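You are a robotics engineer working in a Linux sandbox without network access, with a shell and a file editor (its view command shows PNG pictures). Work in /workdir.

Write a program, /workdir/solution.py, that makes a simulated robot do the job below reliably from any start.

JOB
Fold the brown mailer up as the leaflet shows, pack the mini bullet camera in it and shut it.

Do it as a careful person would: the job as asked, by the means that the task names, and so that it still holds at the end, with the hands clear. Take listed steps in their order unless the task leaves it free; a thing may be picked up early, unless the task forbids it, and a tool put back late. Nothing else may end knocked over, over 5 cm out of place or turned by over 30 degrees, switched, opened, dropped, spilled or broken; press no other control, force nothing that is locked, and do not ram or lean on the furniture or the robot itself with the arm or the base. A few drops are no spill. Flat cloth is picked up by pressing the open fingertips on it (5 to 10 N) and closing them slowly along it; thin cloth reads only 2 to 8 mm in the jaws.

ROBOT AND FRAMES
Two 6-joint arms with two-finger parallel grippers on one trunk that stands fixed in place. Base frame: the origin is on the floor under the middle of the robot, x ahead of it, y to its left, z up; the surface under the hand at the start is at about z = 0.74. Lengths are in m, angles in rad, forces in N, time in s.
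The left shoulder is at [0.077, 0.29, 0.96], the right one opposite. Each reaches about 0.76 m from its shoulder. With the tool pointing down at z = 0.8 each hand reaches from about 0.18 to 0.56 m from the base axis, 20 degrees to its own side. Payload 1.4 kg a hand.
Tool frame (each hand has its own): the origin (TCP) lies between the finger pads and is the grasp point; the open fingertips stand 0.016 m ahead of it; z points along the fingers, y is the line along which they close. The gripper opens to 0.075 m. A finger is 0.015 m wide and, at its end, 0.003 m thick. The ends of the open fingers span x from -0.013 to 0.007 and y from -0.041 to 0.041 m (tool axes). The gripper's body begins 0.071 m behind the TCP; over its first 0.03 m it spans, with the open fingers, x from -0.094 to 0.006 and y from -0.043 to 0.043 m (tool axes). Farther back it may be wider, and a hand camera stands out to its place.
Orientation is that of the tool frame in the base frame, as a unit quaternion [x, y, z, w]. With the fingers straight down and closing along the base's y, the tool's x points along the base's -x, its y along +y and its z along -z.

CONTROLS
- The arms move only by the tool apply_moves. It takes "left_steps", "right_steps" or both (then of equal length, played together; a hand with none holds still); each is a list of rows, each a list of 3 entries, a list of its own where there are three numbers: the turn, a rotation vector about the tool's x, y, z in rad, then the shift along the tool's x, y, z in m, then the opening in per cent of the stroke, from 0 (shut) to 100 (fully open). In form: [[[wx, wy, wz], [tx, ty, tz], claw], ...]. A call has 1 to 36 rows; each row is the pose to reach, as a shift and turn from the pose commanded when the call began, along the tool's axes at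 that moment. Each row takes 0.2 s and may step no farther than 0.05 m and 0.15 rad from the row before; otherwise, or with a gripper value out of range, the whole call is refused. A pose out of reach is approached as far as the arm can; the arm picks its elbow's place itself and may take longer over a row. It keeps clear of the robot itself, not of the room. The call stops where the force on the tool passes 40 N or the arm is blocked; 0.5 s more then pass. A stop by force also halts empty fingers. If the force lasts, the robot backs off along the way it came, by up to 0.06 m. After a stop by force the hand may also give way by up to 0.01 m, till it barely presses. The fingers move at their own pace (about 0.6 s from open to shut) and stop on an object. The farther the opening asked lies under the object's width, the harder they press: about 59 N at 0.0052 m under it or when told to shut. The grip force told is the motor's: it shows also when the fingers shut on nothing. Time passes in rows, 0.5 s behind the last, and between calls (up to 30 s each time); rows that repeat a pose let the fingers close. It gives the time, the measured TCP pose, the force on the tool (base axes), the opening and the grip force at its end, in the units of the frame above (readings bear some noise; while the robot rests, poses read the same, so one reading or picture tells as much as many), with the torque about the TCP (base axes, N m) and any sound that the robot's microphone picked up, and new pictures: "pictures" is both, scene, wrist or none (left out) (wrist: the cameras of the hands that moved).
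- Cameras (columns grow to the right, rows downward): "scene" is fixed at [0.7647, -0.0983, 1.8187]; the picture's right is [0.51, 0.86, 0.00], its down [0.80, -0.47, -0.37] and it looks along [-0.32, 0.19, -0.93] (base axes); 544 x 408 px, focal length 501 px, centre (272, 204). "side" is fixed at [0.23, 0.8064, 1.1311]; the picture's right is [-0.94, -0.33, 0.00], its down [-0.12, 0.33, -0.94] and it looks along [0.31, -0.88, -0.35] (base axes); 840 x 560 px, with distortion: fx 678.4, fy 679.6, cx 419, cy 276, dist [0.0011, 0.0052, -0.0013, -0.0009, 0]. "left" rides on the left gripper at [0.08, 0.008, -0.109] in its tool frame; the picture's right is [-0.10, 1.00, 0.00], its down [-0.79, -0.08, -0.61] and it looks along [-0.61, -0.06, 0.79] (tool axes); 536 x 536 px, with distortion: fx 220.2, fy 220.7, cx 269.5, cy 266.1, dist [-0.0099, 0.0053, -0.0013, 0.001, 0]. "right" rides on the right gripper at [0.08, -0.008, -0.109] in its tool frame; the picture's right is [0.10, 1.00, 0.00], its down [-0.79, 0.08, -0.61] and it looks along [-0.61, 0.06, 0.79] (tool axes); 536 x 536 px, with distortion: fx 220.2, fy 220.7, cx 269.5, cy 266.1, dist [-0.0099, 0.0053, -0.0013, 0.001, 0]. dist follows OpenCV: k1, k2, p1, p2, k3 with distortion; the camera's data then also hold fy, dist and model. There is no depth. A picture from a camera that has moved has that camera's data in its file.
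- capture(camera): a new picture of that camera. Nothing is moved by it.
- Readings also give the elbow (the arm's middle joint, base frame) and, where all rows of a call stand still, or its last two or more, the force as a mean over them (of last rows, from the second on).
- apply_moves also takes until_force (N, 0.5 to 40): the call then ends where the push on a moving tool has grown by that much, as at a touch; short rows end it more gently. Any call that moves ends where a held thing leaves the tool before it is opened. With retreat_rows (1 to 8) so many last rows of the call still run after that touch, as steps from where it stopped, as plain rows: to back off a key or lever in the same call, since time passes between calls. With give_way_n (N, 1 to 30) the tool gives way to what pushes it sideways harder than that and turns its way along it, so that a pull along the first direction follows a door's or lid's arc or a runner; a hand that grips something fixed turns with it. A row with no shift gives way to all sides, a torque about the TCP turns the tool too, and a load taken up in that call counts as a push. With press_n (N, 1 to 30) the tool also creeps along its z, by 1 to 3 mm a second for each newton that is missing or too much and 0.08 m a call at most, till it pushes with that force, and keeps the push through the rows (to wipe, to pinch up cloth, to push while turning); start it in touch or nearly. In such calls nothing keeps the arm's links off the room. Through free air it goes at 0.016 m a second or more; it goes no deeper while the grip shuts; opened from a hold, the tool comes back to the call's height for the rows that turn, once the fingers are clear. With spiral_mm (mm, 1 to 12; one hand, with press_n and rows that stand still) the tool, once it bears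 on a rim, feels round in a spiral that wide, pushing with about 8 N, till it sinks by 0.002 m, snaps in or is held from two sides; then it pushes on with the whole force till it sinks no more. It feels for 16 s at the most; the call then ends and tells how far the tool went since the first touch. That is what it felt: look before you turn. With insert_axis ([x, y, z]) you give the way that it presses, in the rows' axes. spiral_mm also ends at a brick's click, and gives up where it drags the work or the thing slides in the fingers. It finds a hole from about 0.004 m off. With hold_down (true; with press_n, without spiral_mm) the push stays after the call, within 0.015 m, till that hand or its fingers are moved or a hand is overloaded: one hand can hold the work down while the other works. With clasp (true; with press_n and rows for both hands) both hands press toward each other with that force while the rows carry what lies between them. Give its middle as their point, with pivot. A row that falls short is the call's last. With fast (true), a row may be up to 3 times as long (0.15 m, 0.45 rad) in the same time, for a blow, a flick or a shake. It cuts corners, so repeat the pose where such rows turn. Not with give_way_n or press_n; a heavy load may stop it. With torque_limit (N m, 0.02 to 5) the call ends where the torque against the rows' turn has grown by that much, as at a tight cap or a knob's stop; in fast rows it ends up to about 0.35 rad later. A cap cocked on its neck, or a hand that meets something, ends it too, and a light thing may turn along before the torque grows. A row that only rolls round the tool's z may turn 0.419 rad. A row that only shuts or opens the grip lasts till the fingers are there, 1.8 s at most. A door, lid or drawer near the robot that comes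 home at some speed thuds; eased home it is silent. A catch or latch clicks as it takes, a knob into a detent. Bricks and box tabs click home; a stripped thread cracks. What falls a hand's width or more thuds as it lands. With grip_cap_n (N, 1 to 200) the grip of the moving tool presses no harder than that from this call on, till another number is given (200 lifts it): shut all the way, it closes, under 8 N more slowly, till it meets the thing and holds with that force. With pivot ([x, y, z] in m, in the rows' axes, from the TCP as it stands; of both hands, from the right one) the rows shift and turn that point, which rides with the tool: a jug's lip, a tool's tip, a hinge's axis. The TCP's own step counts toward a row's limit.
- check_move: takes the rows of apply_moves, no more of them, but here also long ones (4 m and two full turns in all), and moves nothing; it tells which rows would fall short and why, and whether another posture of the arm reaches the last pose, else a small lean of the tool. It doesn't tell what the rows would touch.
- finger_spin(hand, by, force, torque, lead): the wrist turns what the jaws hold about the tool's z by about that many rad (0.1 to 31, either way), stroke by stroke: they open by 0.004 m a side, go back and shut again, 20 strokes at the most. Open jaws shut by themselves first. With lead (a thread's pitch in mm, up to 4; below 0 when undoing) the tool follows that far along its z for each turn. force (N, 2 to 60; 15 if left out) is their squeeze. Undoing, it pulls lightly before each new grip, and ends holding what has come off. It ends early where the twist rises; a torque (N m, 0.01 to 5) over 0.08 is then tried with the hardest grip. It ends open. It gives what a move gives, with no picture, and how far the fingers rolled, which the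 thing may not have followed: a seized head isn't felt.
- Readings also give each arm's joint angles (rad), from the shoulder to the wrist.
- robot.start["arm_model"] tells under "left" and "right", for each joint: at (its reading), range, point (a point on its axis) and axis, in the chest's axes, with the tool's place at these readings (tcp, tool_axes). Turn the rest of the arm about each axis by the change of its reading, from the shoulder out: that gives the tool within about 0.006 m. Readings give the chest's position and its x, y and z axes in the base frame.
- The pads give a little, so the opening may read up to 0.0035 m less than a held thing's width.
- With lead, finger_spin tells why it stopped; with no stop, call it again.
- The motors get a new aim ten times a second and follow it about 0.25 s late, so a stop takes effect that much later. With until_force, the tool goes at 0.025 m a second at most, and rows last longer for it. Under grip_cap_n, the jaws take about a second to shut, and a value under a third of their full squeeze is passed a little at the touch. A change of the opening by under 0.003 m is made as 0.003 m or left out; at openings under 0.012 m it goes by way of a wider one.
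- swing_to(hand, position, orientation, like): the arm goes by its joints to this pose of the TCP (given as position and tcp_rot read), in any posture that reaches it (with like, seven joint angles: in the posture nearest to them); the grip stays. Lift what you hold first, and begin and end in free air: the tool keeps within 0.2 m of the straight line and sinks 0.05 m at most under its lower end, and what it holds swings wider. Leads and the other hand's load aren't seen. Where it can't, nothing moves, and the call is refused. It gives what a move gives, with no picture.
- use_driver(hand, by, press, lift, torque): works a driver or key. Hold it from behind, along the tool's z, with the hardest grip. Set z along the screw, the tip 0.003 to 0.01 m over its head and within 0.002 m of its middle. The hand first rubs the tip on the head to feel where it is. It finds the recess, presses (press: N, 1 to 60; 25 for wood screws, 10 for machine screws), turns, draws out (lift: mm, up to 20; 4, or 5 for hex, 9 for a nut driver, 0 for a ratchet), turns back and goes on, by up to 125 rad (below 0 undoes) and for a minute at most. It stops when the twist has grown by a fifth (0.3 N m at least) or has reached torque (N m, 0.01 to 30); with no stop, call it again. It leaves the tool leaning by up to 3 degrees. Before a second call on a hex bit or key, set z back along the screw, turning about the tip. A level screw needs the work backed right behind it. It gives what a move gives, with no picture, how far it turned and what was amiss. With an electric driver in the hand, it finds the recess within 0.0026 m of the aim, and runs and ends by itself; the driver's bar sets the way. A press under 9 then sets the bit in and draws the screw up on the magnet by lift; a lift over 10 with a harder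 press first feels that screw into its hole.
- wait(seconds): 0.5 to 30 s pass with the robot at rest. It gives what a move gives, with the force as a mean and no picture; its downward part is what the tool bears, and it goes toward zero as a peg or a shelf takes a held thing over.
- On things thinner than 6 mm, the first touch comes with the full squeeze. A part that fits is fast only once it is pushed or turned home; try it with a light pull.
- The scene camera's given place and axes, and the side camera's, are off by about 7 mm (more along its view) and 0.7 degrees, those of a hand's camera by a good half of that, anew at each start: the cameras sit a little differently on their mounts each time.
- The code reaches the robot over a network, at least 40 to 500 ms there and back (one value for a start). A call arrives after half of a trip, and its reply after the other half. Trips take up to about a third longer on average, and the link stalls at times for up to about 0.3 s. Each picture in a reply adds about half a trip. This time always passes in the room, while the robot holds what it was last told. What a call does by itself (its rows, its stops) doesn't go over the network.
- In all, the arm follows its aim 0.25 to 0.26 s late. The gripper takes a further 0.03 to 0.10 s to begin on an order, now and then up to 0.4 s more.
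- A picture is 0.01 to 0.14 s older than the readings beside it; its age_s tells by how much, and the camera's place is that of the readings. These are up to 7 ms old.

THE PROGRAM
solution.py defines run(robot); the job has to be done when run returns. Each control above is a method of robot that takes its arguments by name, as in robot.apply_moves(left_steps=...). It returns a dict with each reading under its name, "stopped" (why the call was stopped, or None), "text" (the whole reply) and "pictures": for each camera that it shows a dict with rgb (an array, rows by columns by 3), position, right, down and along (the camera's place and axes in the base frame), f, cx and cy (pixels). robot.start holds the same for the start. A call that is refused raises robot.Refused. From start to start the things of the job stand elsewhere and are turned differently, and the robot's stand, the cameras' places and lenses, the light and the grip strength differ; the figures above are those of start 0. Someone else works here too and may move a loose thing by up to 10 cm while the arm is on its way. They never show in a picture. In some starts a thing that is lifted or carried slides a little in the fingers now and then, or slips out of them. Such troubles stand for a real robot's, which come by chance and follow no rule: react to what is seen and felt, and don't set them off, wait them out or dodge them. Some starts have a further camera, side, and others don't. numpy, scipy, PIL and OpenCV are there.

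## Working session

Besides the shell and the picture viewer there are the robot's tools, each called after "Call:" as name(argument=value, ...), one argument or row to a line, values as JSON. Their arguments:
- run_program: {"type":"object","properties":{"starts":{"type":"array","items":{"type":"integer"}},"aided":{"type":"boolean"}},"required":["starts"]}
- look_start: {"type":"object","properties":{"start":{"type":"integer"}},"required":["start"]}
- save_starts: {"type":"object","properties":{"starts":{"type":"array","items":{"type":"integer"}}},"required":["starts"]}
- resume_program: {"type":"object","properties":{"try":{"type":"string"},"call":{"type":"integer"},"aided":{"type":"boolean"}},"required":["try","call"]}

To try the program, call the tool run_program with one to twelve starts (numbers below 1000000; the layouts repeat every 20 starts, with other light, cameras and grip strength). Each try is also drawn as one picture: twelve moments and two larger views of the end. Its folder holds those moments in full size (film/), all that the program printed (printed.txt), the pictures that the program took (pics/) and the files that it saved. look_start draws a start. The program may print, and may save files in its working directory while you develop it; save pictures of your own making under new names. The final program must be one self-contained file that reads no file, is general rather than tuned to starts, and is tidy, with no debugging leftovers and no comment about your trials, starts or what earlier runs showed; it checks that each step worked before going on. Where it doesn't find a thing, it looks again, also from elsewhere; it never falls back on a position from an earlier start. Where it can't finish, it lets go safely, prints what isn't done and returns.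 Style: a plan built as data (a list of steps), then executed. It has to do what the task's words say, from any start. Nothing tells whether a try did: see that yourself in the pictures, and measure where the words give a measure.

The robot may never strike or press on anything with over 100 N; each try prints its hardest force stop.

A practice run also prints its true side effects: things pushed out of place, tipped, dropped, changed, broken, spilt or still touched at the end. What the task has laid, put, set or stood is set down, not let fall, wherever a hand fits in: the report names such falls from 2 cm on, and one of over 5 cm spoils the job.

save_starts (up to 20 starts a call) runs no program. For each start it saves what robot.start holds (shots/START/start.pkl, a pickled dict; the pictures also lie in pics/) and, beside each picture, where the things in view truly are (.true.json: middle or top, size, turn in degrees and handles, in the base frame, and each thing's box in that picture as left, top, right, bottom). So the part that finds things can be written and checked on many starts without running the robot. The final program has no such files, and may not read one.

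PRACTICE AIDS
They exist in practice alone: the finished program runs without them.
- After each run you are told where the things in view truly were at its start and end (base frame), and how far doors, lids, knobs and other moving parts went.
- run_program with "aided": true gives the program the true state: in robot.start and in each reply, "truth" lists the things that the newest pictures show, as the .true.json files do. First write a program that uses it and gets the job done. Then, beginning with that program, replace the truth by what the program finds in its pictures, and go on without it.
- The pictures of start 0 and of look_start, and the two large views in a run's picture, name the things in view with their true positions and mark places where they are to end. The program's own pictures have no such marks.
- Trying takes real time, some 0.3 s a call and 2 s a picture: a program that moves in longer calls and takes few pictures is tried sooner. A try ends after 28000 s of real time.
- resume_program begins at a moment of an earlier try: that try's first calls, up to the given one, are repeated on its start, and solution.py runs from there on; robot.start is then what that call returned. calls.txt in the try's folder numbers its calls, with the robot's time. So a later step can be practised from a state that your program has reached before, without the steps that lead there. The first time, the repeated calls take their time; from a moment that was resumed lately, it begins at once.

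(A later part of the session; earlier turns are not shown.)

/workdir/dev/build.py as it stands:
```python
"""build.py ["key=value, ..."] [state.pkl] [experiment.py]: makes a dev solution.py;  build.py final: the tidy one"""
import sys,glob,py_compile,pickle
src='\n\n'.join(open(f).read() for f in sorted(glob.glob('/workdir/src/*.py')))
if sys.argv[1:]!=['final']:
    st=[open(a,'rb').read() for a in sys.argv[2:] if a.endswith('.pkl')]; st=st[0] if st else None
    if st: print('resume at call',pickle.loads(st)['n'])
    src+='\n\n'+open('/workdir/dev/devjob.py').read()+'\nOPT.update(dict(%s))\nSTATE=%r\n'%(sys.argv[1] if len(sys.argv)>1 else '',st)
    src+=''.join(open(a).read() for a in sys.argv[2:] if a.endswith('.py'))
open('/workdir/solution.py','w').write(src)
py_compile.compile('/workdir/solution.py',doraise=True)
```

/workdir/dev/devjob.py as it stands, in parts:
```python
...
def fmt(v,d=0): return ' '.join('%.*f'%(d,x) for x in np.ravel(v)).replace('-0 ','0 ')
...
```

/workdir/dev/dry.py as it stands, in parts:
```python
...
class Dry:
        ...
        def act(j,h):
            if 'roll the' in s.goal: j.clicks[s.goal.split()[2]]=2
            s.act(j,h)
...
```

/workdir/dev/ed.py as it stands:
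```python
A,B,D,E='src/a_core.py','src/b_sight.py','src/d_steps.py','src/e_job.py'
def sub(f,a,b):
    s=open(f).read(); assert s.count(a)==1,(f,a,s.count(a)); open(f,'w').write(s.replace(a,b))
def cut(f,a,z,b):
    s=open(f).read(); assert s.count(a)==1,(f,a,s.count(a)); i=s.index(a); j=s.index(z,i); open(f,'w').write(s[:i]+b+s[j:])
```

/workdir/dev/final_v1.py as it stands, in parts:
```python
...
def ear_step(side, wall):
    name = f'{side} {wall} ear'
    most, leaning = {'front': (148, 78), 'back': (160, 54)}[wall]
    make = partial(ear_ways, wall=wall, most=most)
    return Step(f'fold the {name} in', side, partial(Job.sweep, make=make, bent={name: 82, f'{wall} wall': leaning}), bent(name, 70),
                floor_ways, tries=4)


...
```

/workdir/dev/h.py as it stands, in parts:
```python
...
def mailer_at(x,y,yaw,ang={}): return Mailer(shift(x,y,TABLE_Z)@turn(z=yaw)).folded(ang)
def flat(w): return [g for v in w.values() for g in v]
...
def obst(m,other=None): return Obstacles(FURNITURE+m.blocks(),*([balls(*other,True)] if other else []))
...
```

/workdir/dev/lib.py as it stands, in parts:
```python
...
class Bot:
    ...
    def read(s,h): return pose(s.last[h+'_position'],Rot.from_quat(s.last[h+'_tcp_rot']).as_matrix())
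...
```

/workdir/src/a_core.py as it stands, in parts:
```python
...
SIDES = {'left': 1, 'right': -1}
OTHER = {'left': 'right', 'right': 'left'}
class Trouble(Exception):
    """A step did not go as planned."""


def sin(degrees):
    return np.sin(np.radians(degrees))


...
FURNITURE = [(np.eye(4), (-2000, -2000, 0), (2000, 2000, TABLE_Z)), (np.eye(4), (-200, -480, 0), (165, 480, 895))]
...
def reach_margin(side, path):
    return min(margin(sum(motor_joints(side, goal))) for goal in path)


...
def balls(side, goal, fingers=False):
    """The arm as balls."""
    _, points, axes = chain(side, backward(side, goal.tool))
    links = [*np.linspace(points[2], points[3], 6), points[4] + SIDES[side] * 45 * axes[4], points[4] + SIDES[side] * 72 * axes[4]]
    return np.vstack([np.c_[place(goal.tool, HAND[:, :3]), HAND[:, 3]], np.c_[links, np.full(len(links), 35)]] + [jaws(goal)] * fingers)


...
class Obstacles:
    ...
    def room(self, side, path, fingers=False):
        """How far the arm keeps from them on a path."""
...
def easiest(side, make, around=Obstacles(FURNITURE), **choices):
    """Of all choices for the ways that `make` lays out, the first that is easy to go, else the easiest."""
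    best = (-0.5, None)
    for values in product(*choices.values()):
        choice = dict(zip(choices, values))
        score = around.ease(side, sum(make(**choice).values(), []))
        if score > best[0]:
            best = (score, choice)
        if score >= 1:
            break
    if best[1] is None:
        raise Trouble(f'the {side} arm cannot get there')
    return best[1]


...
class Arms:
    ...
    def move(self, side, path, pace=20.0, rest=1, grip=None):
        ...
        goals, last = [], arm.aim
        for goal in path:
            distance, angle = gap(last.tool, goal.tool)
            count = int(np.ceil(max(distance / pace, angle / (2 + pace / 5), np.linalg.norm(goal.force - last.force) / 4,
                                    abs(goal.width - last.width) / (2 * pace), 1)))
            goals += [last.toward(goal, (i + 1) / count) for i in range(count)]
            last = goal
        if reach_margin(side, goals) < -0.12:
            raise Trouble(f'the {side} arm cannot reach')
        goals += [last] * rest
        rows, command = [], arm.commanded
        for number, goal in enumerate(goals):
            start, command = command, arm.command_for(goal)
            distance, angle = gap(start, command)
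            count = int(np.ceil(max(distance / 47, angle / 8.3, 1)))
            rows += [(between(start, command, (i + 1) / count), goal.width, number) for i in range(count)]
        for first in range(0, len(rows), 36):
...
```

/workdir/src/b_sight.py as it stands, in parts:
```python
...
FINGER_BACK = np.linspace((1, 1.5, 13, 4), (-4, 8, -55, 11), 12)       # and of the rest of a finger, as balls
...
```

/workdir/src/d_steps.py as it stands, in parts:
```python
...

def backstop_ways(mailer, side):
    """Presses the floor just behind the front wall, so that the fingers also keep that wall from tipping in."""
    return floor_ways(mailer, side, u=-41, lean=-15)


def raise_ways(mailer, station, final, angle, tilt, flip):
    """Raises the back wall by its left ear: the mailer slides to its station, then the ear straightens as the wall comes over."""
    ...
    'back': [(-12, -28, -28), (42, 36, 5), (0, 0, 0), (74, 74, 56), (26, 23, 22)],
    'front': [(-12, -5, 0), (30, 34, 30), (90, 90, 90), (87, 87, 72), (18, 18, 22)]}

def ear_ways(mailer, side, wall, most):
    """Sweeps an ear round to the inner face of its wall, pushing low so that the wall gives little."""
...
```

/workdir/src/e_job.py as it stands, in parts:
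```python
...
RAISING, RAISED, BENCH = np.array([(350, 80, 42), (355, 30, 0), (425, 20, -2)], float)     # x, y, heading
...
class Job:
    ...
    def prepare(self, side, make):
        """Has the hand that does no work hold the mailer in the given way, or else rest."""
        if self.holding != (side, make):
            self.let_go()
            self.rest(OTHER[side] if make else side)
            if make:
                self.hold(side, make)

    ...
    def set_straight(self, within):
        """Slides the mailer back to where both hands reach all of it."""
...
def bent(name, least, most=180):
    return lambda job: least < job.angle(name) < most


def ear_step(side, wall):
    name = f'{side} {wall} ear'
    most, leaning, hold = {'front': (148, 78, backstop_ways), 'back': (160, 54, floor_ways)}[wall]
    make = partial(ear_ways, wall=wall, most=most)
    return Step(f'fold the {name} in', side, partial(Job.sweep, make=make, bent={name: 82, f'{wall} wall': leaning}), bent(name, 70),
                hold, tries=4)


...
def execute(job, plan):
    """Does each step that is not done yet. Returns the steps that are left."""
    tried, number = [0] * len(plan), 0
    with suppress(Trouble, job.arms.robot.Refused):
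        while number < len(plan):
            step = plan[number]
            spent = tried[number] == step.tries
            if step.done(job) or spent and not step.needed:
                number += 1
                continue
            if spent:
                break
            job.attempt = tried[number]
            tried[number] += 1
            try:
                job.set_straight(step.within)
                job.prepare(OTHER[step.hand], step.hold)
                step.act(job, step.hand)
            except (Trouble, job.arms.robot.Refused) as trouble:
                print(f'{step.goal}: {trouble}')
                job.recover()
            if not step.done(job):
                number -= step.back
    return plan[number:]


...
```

```bash
cd /workdir
python3 - <<'E'
exec(open('/workdir/dev/ed.py').read())
sub(D,'''def backstop_ways(mailer, side):
    """Presses the floor just behind the front wall, so that the fingers also keep that wall from tipping in."""
    return floor_ways(mailer, side, u=-41, lean=-15)


''','')
sub(E,"most, leaning, hold = {'front': (148, 78, backstop_ways), 'back': (160, 54, floor_ways)}[wall]","most, leaning = {'front': (148, 78), 'back': (160, 54)}[wall]")
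sub(E,""" bent(name, 70),
                hold, tries=4)""",""" bent(name, 70),
                floor_ways, tries=4)""")
sub(D,"'front': [(-12, -5, 0),","'front': [(-26, -18, 0),")
E
cat > /tmp/b.py <<'E'
exec(open('/workdir/dev/h.py').read())
for side in SIDES:
  o=OTHER[side]; R=[]
  for d in [(0,0,0),*product((-25,25),(-25,25),(-7,7))]:
        m=mailer_at(*(BENCH+d),{'front wall':72,'back wall':60,'left front ear':-12 if side=='left' else 84,'right front ear':-12,'left back ear':20 if side=='left' else 80})
        h=floor_ways(m,o); w=flat(ear_ways(m,side,'front',148))
        R.append((reach_margin(side,w),Obstacles([],balls(o,h['land'][0],True)).room(side,w,True),Obstacles(FURNITURE).room(side,w),obst(m).room(side,w)))
  R=np.array(R); print(side,'centre',fmt(R[0],2),'min',fmt(R.min(0),2))
E
python3 /tmp/b.py;  python3 dev/build.py "last=11,peek=(9,11),split=2,cams=('scene',)" runs/096_start111/state_9_251.pkl
```

```text
left centre 0.25 36.92 46.76 35.32 min 0.07 36.92 2.61 2.61
right centre 0.27 36.92 35.40 35.32 min 0.13 36.92 -6.76 -6.76
resume at call 251
```

Call:
resume_program(
  try="096_start111",
  call=251,
  aided=true,
)

```text
start 111: the program ran to its end; ended at 590 s after 159 calls; force stops 0; side effects: none; picture: runs/103_start111/film.png
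truly, at the start (base frame, m): brown mailer middle [0.365, 0.201, 0.741], turned -80.0 degrees; mini bullet camera middle [0.477, -0.078, 0.761], turned -129.0 degrees; brown mailer inside top [0.369, 0.202, 0.743], turned -80.0 degrees; brown mailer front wall middle [0.283, 0.187, 0.741], turned to 0.0 degrees (shut 90.0, open 0.0); brown mailer left front ear middle [0.264, 0.299, 0.741], turned to -0.0 degrees (shut 90.0, open 0.0); brown mailer left outer wall middle [0.343, 0.322, 0.741], turned to -0.0 degrees (shut 90.0, open 0.0); brown mailer left wall top middle [0.337, 0.354, 0.741], turned to 0.0 degrees (shut 90.0, open 0.0); brown mailer back wall middle [0.447, 0.216, 0.741], turned to -0.0 degrees (shut 90.0, open 0.0); brown mailer left back ear middle [0.425, 0.328, 0.741], turned to 0.0 degrees (shut 90.0, open 0.0); brown mailer left inner wall middle [0.332, 0.385, 0.741], turned to 0.0 degrees (shut 90.0, open 0.0); brown mailer right front ear middle [0.305, 0.075, 0.741], turned to -0.0 degrees (shut 90.0, open 0.0); brown mailer right outer wall middle [0.387, 0.081, 0.741], turned to -0.0 degrees (shut 90.0, open 0.0); brown mailer right back ear middle [0.465, 0.104, 0.741], turned to 0.0 degrees (shut 90.0, open 0.0); brown mailer right wall top middle [0.392, 0.049, 0.741], turned to 0.0 degrees (shut 90.0, open 0.0); brown mailer lid middle [0.527, 0.231, 0.741], turned to -0.0 degrees (shut 90.0, open 0.0); brown mailer left lid wing middle [0.509, 0.332, 0.741], turned to 0.0 degrees (shut 90.0, open 0.0)
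truly, at the end (base frame, m): brown mailer middle [0.45, 0.009, 0.741], turned -90.0 degrees; mini bullet camera middle [0.419, -0.417, 0.761], turned -180.0 degrees; brown mailer inside top [0.454, 0.009, 0.743], turned -90.0 degrees; brown mailer left inner wall middle [0.45, 0.196, 0.742], turned to -0.0 degrees (shut 90.0, open 0.0); brown mailer left wall top middle [0.45, 0.164, 0.742], turned to 0.9 degrees (shut 90.0, open 0.0); brown mailer right inner wall middle [0.449, -0.177, 0.742], turned to -0.0 degrees (shut 90.0, open 0.0); brown mailer left front ear middle [0.412, 0.101, 0.774], turned to 86.5 degrees (shut 90.0, open 0.0); brown mailer left outer wall middle [0.45, 0.132, 0.742], turned to 0.0 degrees (shut 90.0, open 0.0); brown mailer right wall top middle [0.449, -0.146, 0.742], turned to -0.0 degrees (shut 90.0, open 0.0); brown mailer left back ear middle [0.502, 0.1, 0.778], turned to 88.2 degrees (shut 90.0, open 0.0); brown mailer right front ear middle [0.412, -0.082, 0.774], turned to 86.4 degrees (shut 90.0, open 0.0); brown mailer right outer wall middle [0.449, -0.113, 0.742], turned to 0.0 degrees (shut 90.0, open 0.0); brown mailer left lid wing middle [0.574, 0.112, 0.828], turned to -4.3 degrees (shut 90.0, open 0.0); brown mailer right back ear middle [0.521, -0.105, 0.763], turned to -0.4 degrees (shut 90.0, open 0.0); brown mailer right lid wing middle [0.572, -0.094, 0.829], turned to 0.1 degrees (shut 90.0, open 0.0); brown mailer front wall middle [0.389, 0.009, 0.769], turned to 75.9 degrees (shut 90.0, open 0.0)
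truly, parts that move: brown mailer front wall turns from 90 (shut) to 0 (open) degrees: 0 at the start, 0 to 93.2 on the way, 75.9 at the end; brown mailer left front ear turns from 90 (shut) to 0 (open) degrees: -0 at the start, -9 to 156.5 on the way, 86.5 at the end; brown mailer left outer wall turns from 90 (shut) to 0 (open) degrees: -0 at the start, -0 to -0 on the way, 0 at the end; brown mailer left wall top turns from 90 (shut) to 0 (open) degrees: 0 at the start, 0 to 1 on the way, 0.9 at the end; brown mailer back wall turns from 90 (shut) to 0 (open) degrees: -0 at the start, -0 to 61.3 on the way, 52.3 at the end; brown mailer left back ear turns from 90 (shut) to 0 (open) degrees: 0 at the start, 0 to 155 on the way, 88.2 at the end; brown mailer left inner wall turns from 90 (shut) to 0 (open) degrees: 0 at the start, 0 to 0 on the way, -0 at the end; brown mailer right front ear turns from 90 (shut) to 0 (open) degrees: -0 at the start, -9 to 154.8 on the way, 86.4 at the end
left []
```

```bash
cd /workdir && sed 's/ ERR[^]]*\]/]/g' runs/103_start111/dev.txt | cut -c1-120
```

```text
S9 #251 fold the left front ear in
  L0 #259 ssl q0.93 0s | fw=70 bw=61 lfe=-9 lbe=21 llw=-4 rfe=-9 @450 9 0 | d -11 6 1 rwt-4 
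    #261 l tip -114 158 61 err -2 1 -1 F -1 0 -0 w0 g14 |  @450 9 0
    #263 l tip -72 123 15 err 1 -1 2 F -1 0 -0 w0 g14 | fw=72 @450 9 0
    #265 l tip -48 125 23 err 5 -2 3 F -2 0 1 w0 g14 | fw=86 lfe=17 @450 9 0
    #267 l tip -41 123 21 err 1 -1 1 F -5 2 2 w0 g15 | fw=93 lfe=28 @450 9 0
    #269 l tip -32 117 21 err 0 -1 0 F -4 1 1 w0 g14 | lfe=45 @450 9 0
    #271 l tip -26 109 23 err -1 -1 1 F -4 3 1 w0 g14 | lfe=63 @450 9 0
    #273 l tip -25 98 24 err -4 0 -1 F -3 3 0 w0 g14 | lfe=88 @450 9 0
    #275 l tip -30 89 25 err -8 3 -3 F -3 4 -0 w0 g14 | fw=91 lfe=118 @450 9 0
    #277 l tip -34 76 28 err -7 2 -2 F -1 4 1 w0 g14 | fw=87 lfe=144 @450 9 0
    #279 l tip -45 63 28 err -8 1 -2 F -2 2 1 w0 g14 | fw=77 lfe=156 @450 9 0
    #281 l tip -42 63 28 err -4 0 -2 F -1 0 1 w0 g15 | lfe=154 @450 9 0
    #283 l tip -38 62 29 err -1 -1 -0 F -2 1 -1 w0 g13 | lfe=147 @450 9 0
    #285 l tip -22 82 28 err 2 0 -1 F 4 -2 -2 w0 g15 | lfe=117 @450 9 0
    #287 l tip -24 119 21 err -1 0 -2 F 3 -2 -1 w0 g14 | lfe=86 @450 9 0
    #289 l tip -38 152 69 err -2 0 -2 F 1 -1 -1 w0 g14 |  @450 9 0
  L1 #293 sslr q0.91 1s |  @450 9 0 | d -11 6 1 rwt-3 
S10 #293 fold the left back ear in
  L2 #297 ssl q0.93 0s |  @450 9 0 | d -11 6 1  
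  L3 #308 sslr q0.93 1s | bw=52 lbe=88 @450 9 0 | d -11 6 1 lbe+3 
S11 #308 fold the right front ear in
    #315 r tip 14 -60 95 err -1 0 -4 F 0 0 -1 w0 g35 |  @450 9 0
  L4 #328 ssl q0.94 0s |  @450 9 0 | d -11 6 1  
    #330 l tip 15 55 90 err 0 0 0 F -5 3 0 w0 g43 |  @450 9 0
    #332 l tip 13 46 12 err -2 1 -0 F 1 0 1 w0 g44 |  @450 9 0
    #334 l tip 13 46 6 err -2 1 9 F -2 2 7 w0 g44 |  @450 9 0
    #336 l tip 7 50 0 err -8 5 -3 F 0 -1 22 w0 g44 |  @450 9 0
  L5 #339 ssr q0.91 0s |  @450 9 0 | d -11 5 1  
  L6 #349 ssr q0.92 0s |  @450 9 0 | d -11 6 1  
    #351 r tip -110 -157 69 err 0 0 2 F 0 -2 -1 w0 g11 |  @450 9 0
    #353 r tip -69 -124 16 err 0 1 0 F -3 0 0 w0 g11 |  @450 9 0
    #355 r tip -49 -125 23 err 3 2 3 F -5 -2 1 w0 g11 | fw=83 rfe=15 @450 9 0
    #357 r tip -40 -122 22 err 1 2 2 F -5 -1 2 w0 g11 | fw=90 rfe=27 @450 9 0
    #359 r tip -31 -117 21 err 1 2 1 F -4 -1 1 w0 g10 | rfe=44 @450 9 0
    #361 r tip -24 -107 24 err 0 3 1 F -3 -3 1 w0 g11 | rfe=62 @450 9 0
    #363 r tip -23 -96 24 err -2 2 -1 F -2 -1 -0 w0 g11 | rfe=86 @450 9 0
    #365 r tip -28 -89 25 err -6 -3 -3 F -1 -3 -1 w0 g11 | rfe=110 @450 9 0
    #367 r tip -36 -78 27 err -8 -4 -3 F -1 -2 1 w0 g11 | fw=86 rfe=141 @450 9 0
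    #369 r tip -45 -66 28 err -8 -3 -2 F -2 -2 0 w0 g11 | fw=76 rfe=155 @450 9 0
    #371 r tip -43 -64 29 err -5 -1 -1 F -1 -1 1 w0 g11 | rfe=153 @450 9 0
    #373 r tip -39 -62 28 err -1 1 -2 F -1 -1 3 w0 g11 | rfe=149 @450 9 0
    #375 r tip -38 -62 29 err 0 1 -1 F 1 0 -1 w0 g11 |  @450 9 0
    #377 r tip -22 -82 29 err 1 0 0 F 4 3 -1 w0 g10 | rfe=115 @450 9 0
    #379 r tip -25 -118 20 err -2 1 -3 F 3 1 -2 w0 g11 | rfe=86 @450 9 0
    #381 r tip -37 -151 72 err -1 1 0 F 2 1 -0 w0 g11 |  @450 9 0
  L7 #385 sslr q0.93 1s |  @450 9 0 | d -11 5 1 lfe+3 
END []
    #387 r tip -39 -149 71 err -2 1 -0 F 2 0 -0 w20 g0 |  @450 9 0
    #389 r tip -42 -161 95 err -1 0 -0 F 0 0 -2 w20 g0 |  @450 9 0
    #391 r tip -47 -174 123 err 0 1 -0 F 0 1 -2 w20 g0 |  @450 9 0
    #399 l tip 14 61 96 err -1 1 -3 F 2 -1 -2 w0 g44 |  @450 9 0
    #401 l tip 17 61 98 err 3 0 3 F -3 1 -0 w20 g0 |  @450 9 0
    #403 l tip 14 71 116 err 0 0 -4 F 0 -1 -3 w20 g0 |  @450 9 0
    #405 l tip 14 84 146 err -1 1 -4 F 0 -1 -2 w20 g0 |  @450 9 0
```

```bash
cd /workdir
python3 - <<'E'
exec(open('/workdir/dev/ed.py').read())
sub(D,"'front': [(-26, -18, 0), (30, 34, 30), (90, 90, 90), (87, 87, 72), (18, 18, 22)]","'front': [(-22, -21, 0), (30, 34, 30), (90, 90, 90), (87, 87, 72), (15, 15, 22)]")
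sub(A,'''    """A step did not go as planned."""
''','''    """A step did not go as planned."""


class OutOfReach(Trouble):
    """The work lies where the arm cannot do it."""
''')
sub(A,"raise Trouble(f'the {side} arm cannot get there')","raise OutOfReach(f'the {side} arm cannot get there')")
sub(A,"raise Trouble(f'the {side} arm cannot reach')","raise OutOfReach(f'the {side} arm cannot reach')")
sub(E,"tried, number = [0] * len(plan), 0","tried, number, leeway = [0] * len(plan), 0, 1.0")
sub(E,"""                job.set_straight(step.within)
                job.prepare(OTHER[step.hand], step.hold)
                step.act(job, step.hand)
            except (Trouble, job.arms.robot.Refused) as trouble:
                print(f'{step.goal}: {trouble}')
""","""                job.set_straight(np.multiply(step.within, leeway))
                job.prepare(OTHER[step.hand], step.hold)
                step.act(job, step.hand)
                leeway = 1.0
            except (Trouble, job.arms.robot.Refused) as trouble:
                print(f'{step.goal}: {trouble}')
                leeway = 0.5 if isinstance(trouble, OutOfReach) else 1.0
""")
E
python3 /tmp/b.py; cat dev/dry.py | head -30; python3 dev/build.py "last=9,peek=(9,),split=2,cams=('scene',)" runs/096_start111/state_9_251.pkl
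```

```text
left centre 0.33 36.90 49.60 30.64 min 0.14 36.90 14.26 14.26
right centre 0.34 36.90 46.67 30.64 min 0.18 36.90 5.13 5.13
"""dry.py [layouts]: runs the plan on a robot that just goes where it is told; reports reach and room."""
exec(open('/workdir/dev/h.py').read())
class Dry:
    class Refused(Exception): pass
    def __init__(s,st):
        s.T={h:read_tool(st,h) for h in SIDES}; s.w={h:75. for h in SIDES}; s.start=s.reply(); s.start['pictures']={'scene':0}; s.rows=0; s.click=''
    def reply(s,text=''):
        r={'stopped':None,'text':text,'pictures':{}}
        for h in SIDES: r.update({h+'_position':s.T[h][:3,3]/1e3,h+'_tcp_rot':Rotation.from_matrix(s.T[h][:3,:3]).as_quat(),h+'_width':max(s.w[h],40)/1e3,h+'_grip_force':0,h+'_contact_force':np.zeros(3)})
        return r
    def apply_moves(s,grip_cap_n=None,**k):
        for key,rows in k.items():
            h=key.split('_')[0]; w,t,c=rows[-1]; s.T[h]=s.T[h]@rigid(np.multiply(t,1e3),turn(*np.degrees(w))[:3,:3]); s.w[h]=c*.75; s.rows+=len(rows)
        return s.reply()
    def swing_to(s,**k): return s.reply()
def dry(n):
    st=pickle.load(open(f'/workdir/shots/{n}/start.pkl','rb')); it=[t for t in json.load(open(f'/workdir/shots/{n}/pics/000_scene.true.json'))['things'] if 'camera' in t['name']][0]
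    R=Dry(st); job=Job(R); E,A=job.eyes,job.arms; notes={}; cur=[0]; looks=[0]
    E.take=lambda names:[None]*len(names)
    def fb(*a): E.belief=E.belief.changed('mailer',LAY[n])
    def look(names,slid,bent,*a):
        looks[0]+=len(names)
        for k,v in bent[0].items(): E.belief=E.belief.changed(k,v)
    E.find_blank,E.look=fb,look; E.item=lambda *a:job.item if job.item is not None else shift(*np.multiply(it['centre'][:2],1e3),TABLE_Z)@turn(z=it['yaw'])
    A.tool=lambda side:A.arm[side].aim.tool
    mv=A.move
    def move(side,path,*a,**k):
        m=reach_margin(side,path); o=OTHER[side]; r=Obstacles(FURNITURE,balls(o,A.arm[o].aim,True)).room(side,path); e=notes.setdefault(cur[0],[9,99]); e[0]=min(e[0],m); e[1]=min(e[1],r); mv(side,path,*a,**k)
    A.move=move
    def wrap(i,s):
resume at call 251
```

Call:
resume_program(
  try="096_start111",
  call=251,
  aided=true,
)

```text
start 111: the program ran to its end; ended at 486 s after 66 calls; force stops 0; side effects: none; picture: runs/104_start111/film.png
truly, at the start (base frame, m): brown mailer middle [0.365, 0.201, 0.741], turned -80.0 degrees; mini bullet camera middle [0.477, -0.078, 0.761], turned -129.0 degrees; brown mailer inside top [0.369, 0.202, 0.743], turned -80.0 degrees; brown mailer front wall middle [0.283, 0.187, 0.741], turned to 0.0 degrees (shut 90.0, open 0.0); brown mailer left front ear middle [0.264, 0.299, 0.741], turned to -0.0 degrees (shut 90.0, open 0.0); brown mailer left outer wall middle [0.343, 0.322, 0.741], turned to -0.0 degrees (shut 90.0, open 0.0); brown mailer left wall top middle [0.337, 0.354, 0.741], turned to 0.0 degrees (shut 90.0, open 0.0); brown mailer back wall middle [0.447, 0.216, 0.741], turned to -0.0 degrees (shut 90.0, open 0.0); brown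 mailer left back ear middle [0.425, 0.328, 0.741], turned to 0.0 degrees (shut 90.0, open 0.0); brown mailer left inner wall middle [0.332, 0.385, 0.741], turned to 0.0 degrees (shut 90.0, open 0.0); brown mailer right front ear middle [0.305, 0.075, 0.741], turned to -0.0 degrees (shut 90.0, open 0.0); brown mailer right outer wall middle [0.387, 0.081, 0.741], turned to -0.0 degrees (shut 90.0, open 0.0); brown mailer right back ear middle [0.465, 0.104, 0.741], turned to 0.0 degrees (shut 90.0, open 0.0); brown mailer right wall top middle [0.392, 0.049, 0.741], turned to 0.0 degrees (shut 90.0, open 0.0); brown mailer lid middle [0.527, 0.231, 0.741], turned to -0.0 degrees (shut 90.0, open 0.0); brown mailer left lid wing middle [0.509, 0.332, 0.741], turned to 0.0 degrees (shut 90.0, open 0.0)
truly, at the end (base frame, m): brown mailer middle [0.45, 0.009, 0.741], turned -90.0 degrees; mini bullet camera middle [0.419, -0.417, 0.761], turned -180.0 degrees; brown mailer inside top [0.454, 0.009, 0.743], turned -90.0 degrees; brown mailer left inner wall middle [0.45, 0.196, 0.742], turned to -0.0 degrees (shut 90.0, open 0.0); brown mailer left wall top middle [0.45, 0.164, 0.742], turned to 0.9 degrees (shut 90.0, open 0.0); brown mailer right inner wall middle [0.449, -0.177, 0.742], turned to -0.0 degrees (shut 90.0, open 0.0); brown mailer left front ear middle [0.412, 0.1, 0.774], turned to 87.1 degrees (shut 90.0, open 0.0); brown mailer left outer wall middle [0.45, 0.132, 0.742], turned to 0.0 degrees (shut 90.0, open 0.0); brown mailer right wall top middle [0.449, -0.146, 0.742], turned to -0.0 degrees (shut 90.0, open 0.0); brown mailer right front ear middle [0.385, -0.104, 0.767], turned to -9.0 degrees (shut 90.0, open 0.0); brown mailer left back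 ear middle [0.51, 0.121, 0.77], turned to 21.0 degrees (shut 90.0, open 0.0); brown mailer left lid wing middle [0.56, 0.112, 0.838], turned to -4.4 degrees (shut 90.0, open 0.0); brown mailer right outer wall middle [0.449, -0.113, 0.742], turned to 0.0 degrees (shut 90.0, open 0.0); brown mailer right back ear middle [0.517, -0.105, 0.766], turned to -0.4 degrees (shut 90.0, open 0.0); brown mailer right lid wing middle [0.558, -0.094, 0.838], turned to 0.1 degrees (shut 90.0, open 0.0); brown mailer front wall middle [0.389, 0.009, 0.769], turned to 76.2 degrees (shut 90.0, open 0.0)
truly, parts that move: brown mailer front wall turns from 90 (shut) to 0 (open) degrees: 0 at the start, 0 to 92.6 on the way, 76.2 at the end; brown mailer left front ear turns from 90 (shut) to 0 (open) degrees: -0 at the start, -9 to 157.4 on the way, 87.1 at the end; brown mailer left outer wall turns from 90 (shut) to 0 (open) degrees: -0 at the start, -0 to -0 on the way, 0 at the end; brown mailer left wall top turns from 90 (shut) to 0 (open) degrees: 0 at the start, 0 to 1 on the way, 0.9 at the end; brown mailer back wall turns from 90 (shut) to 0 (open) degrees: -0 at the start, -0 to 61.3 on the way, 61.3 at the end; brown mailer left back ear turns from 90 (shut) to 0 (open) degrees: 0 at the start, 0 to 21 on the way, 21 at the end; brown mailer left inner wall turns from 90 (shut) to 0 (open) degrees: 0 at the start, 0 to 0 on the way, -0 at the end; brown mailer right front ear turns from 90 (shut) to 0 (open) degrees: -0 at the start, -9 to -0 on the way, -9 at the end
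left []
```

```bash
cd /workdir && sed 's/ ERR[^]]*\]/]/g' runs/104_start111/dev.txt | cut -c1-120 | head -19
```

```text
S9 #251 fold the left front ear in
  L0 #258 ssl q0.93 0s | fw=70 bw=61 lfe=-9 lbe=21 llw=-4 rfe=-9 @450 9 0 | d -11 6 1 rwt-4 
    #260 l tip -109 157 61 err -1 0 -0 F 0 0 1 w0 g14 |  @450 9 0
    #262 l tip -71 123 13 err 1 -2 2 F -1 -1 -0 w0 g15 | fw=74 lfe=-7 @450 9 0
    #264 l tip -47 124 19 err 5 -2 3 F -3 0 1 w0 g14 | fw=87 lfe=18 @450 9 0
    #266 l tip -40 122 18 err 2 -2 1 F -4 0 1 w0 g15 | fw=92 lfe=29 @450 9 0
    #268 l tip -31 117 17 err 0 -1 -0 F -4 1 2 w0 g14 | lfe=46 @450 9 0
    #270 l tip -23 108 22 err 2 -2 2 F -3 2 2 w0 g14 | lfe=66 @450 9 0
    #272 l tip -24 97 23 err -3 -1 -0 F -1 4 0 w0 g14 | lfe=90 @450 9 0
    #274 l tip -30 88 23 err -8 2 -3 F -3 4 1 w0 g15 | fw=89 lfe=122 @450 9 0
    #276 l tip -33 73 28 err -6 0 -1 F -3 3 1 w0 g14 | fw=84 lfe=140 @450 9 0
    #278 l tip -45 63 28 err -8 0 -2 F -1 2 2 w0 g14 | fw=76 lfe=157 @450 9 0
    #280 l tip -41 62 28 err -4 -1 -1 F -1 2 1 w0 g14 | lfe=153 @450 9 0
    #282 l tip -39 62 29 err -2 -1 -0 F 2 -1 0 w0 g14 | lfe=152 @450 9 0
    #284 l tip -22 82 27 err 1 0 -1 F 3 -1 -2 w0 g14 | lfe=119 @450 9 0
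    #286 l tip -24 119 19 err -1 1 -1 F 4 -1 -2 w0 g14 | lfe=87 @450 9 0
    #288 l tip -39 152 67 err -1 0 -1 F 3 -1 -1 w0 g14 |  @450 9 0
  L1 #292 sslr q0.91 1s |  @450 9 0 | d -11 6 1 rwt-3 
END []
```

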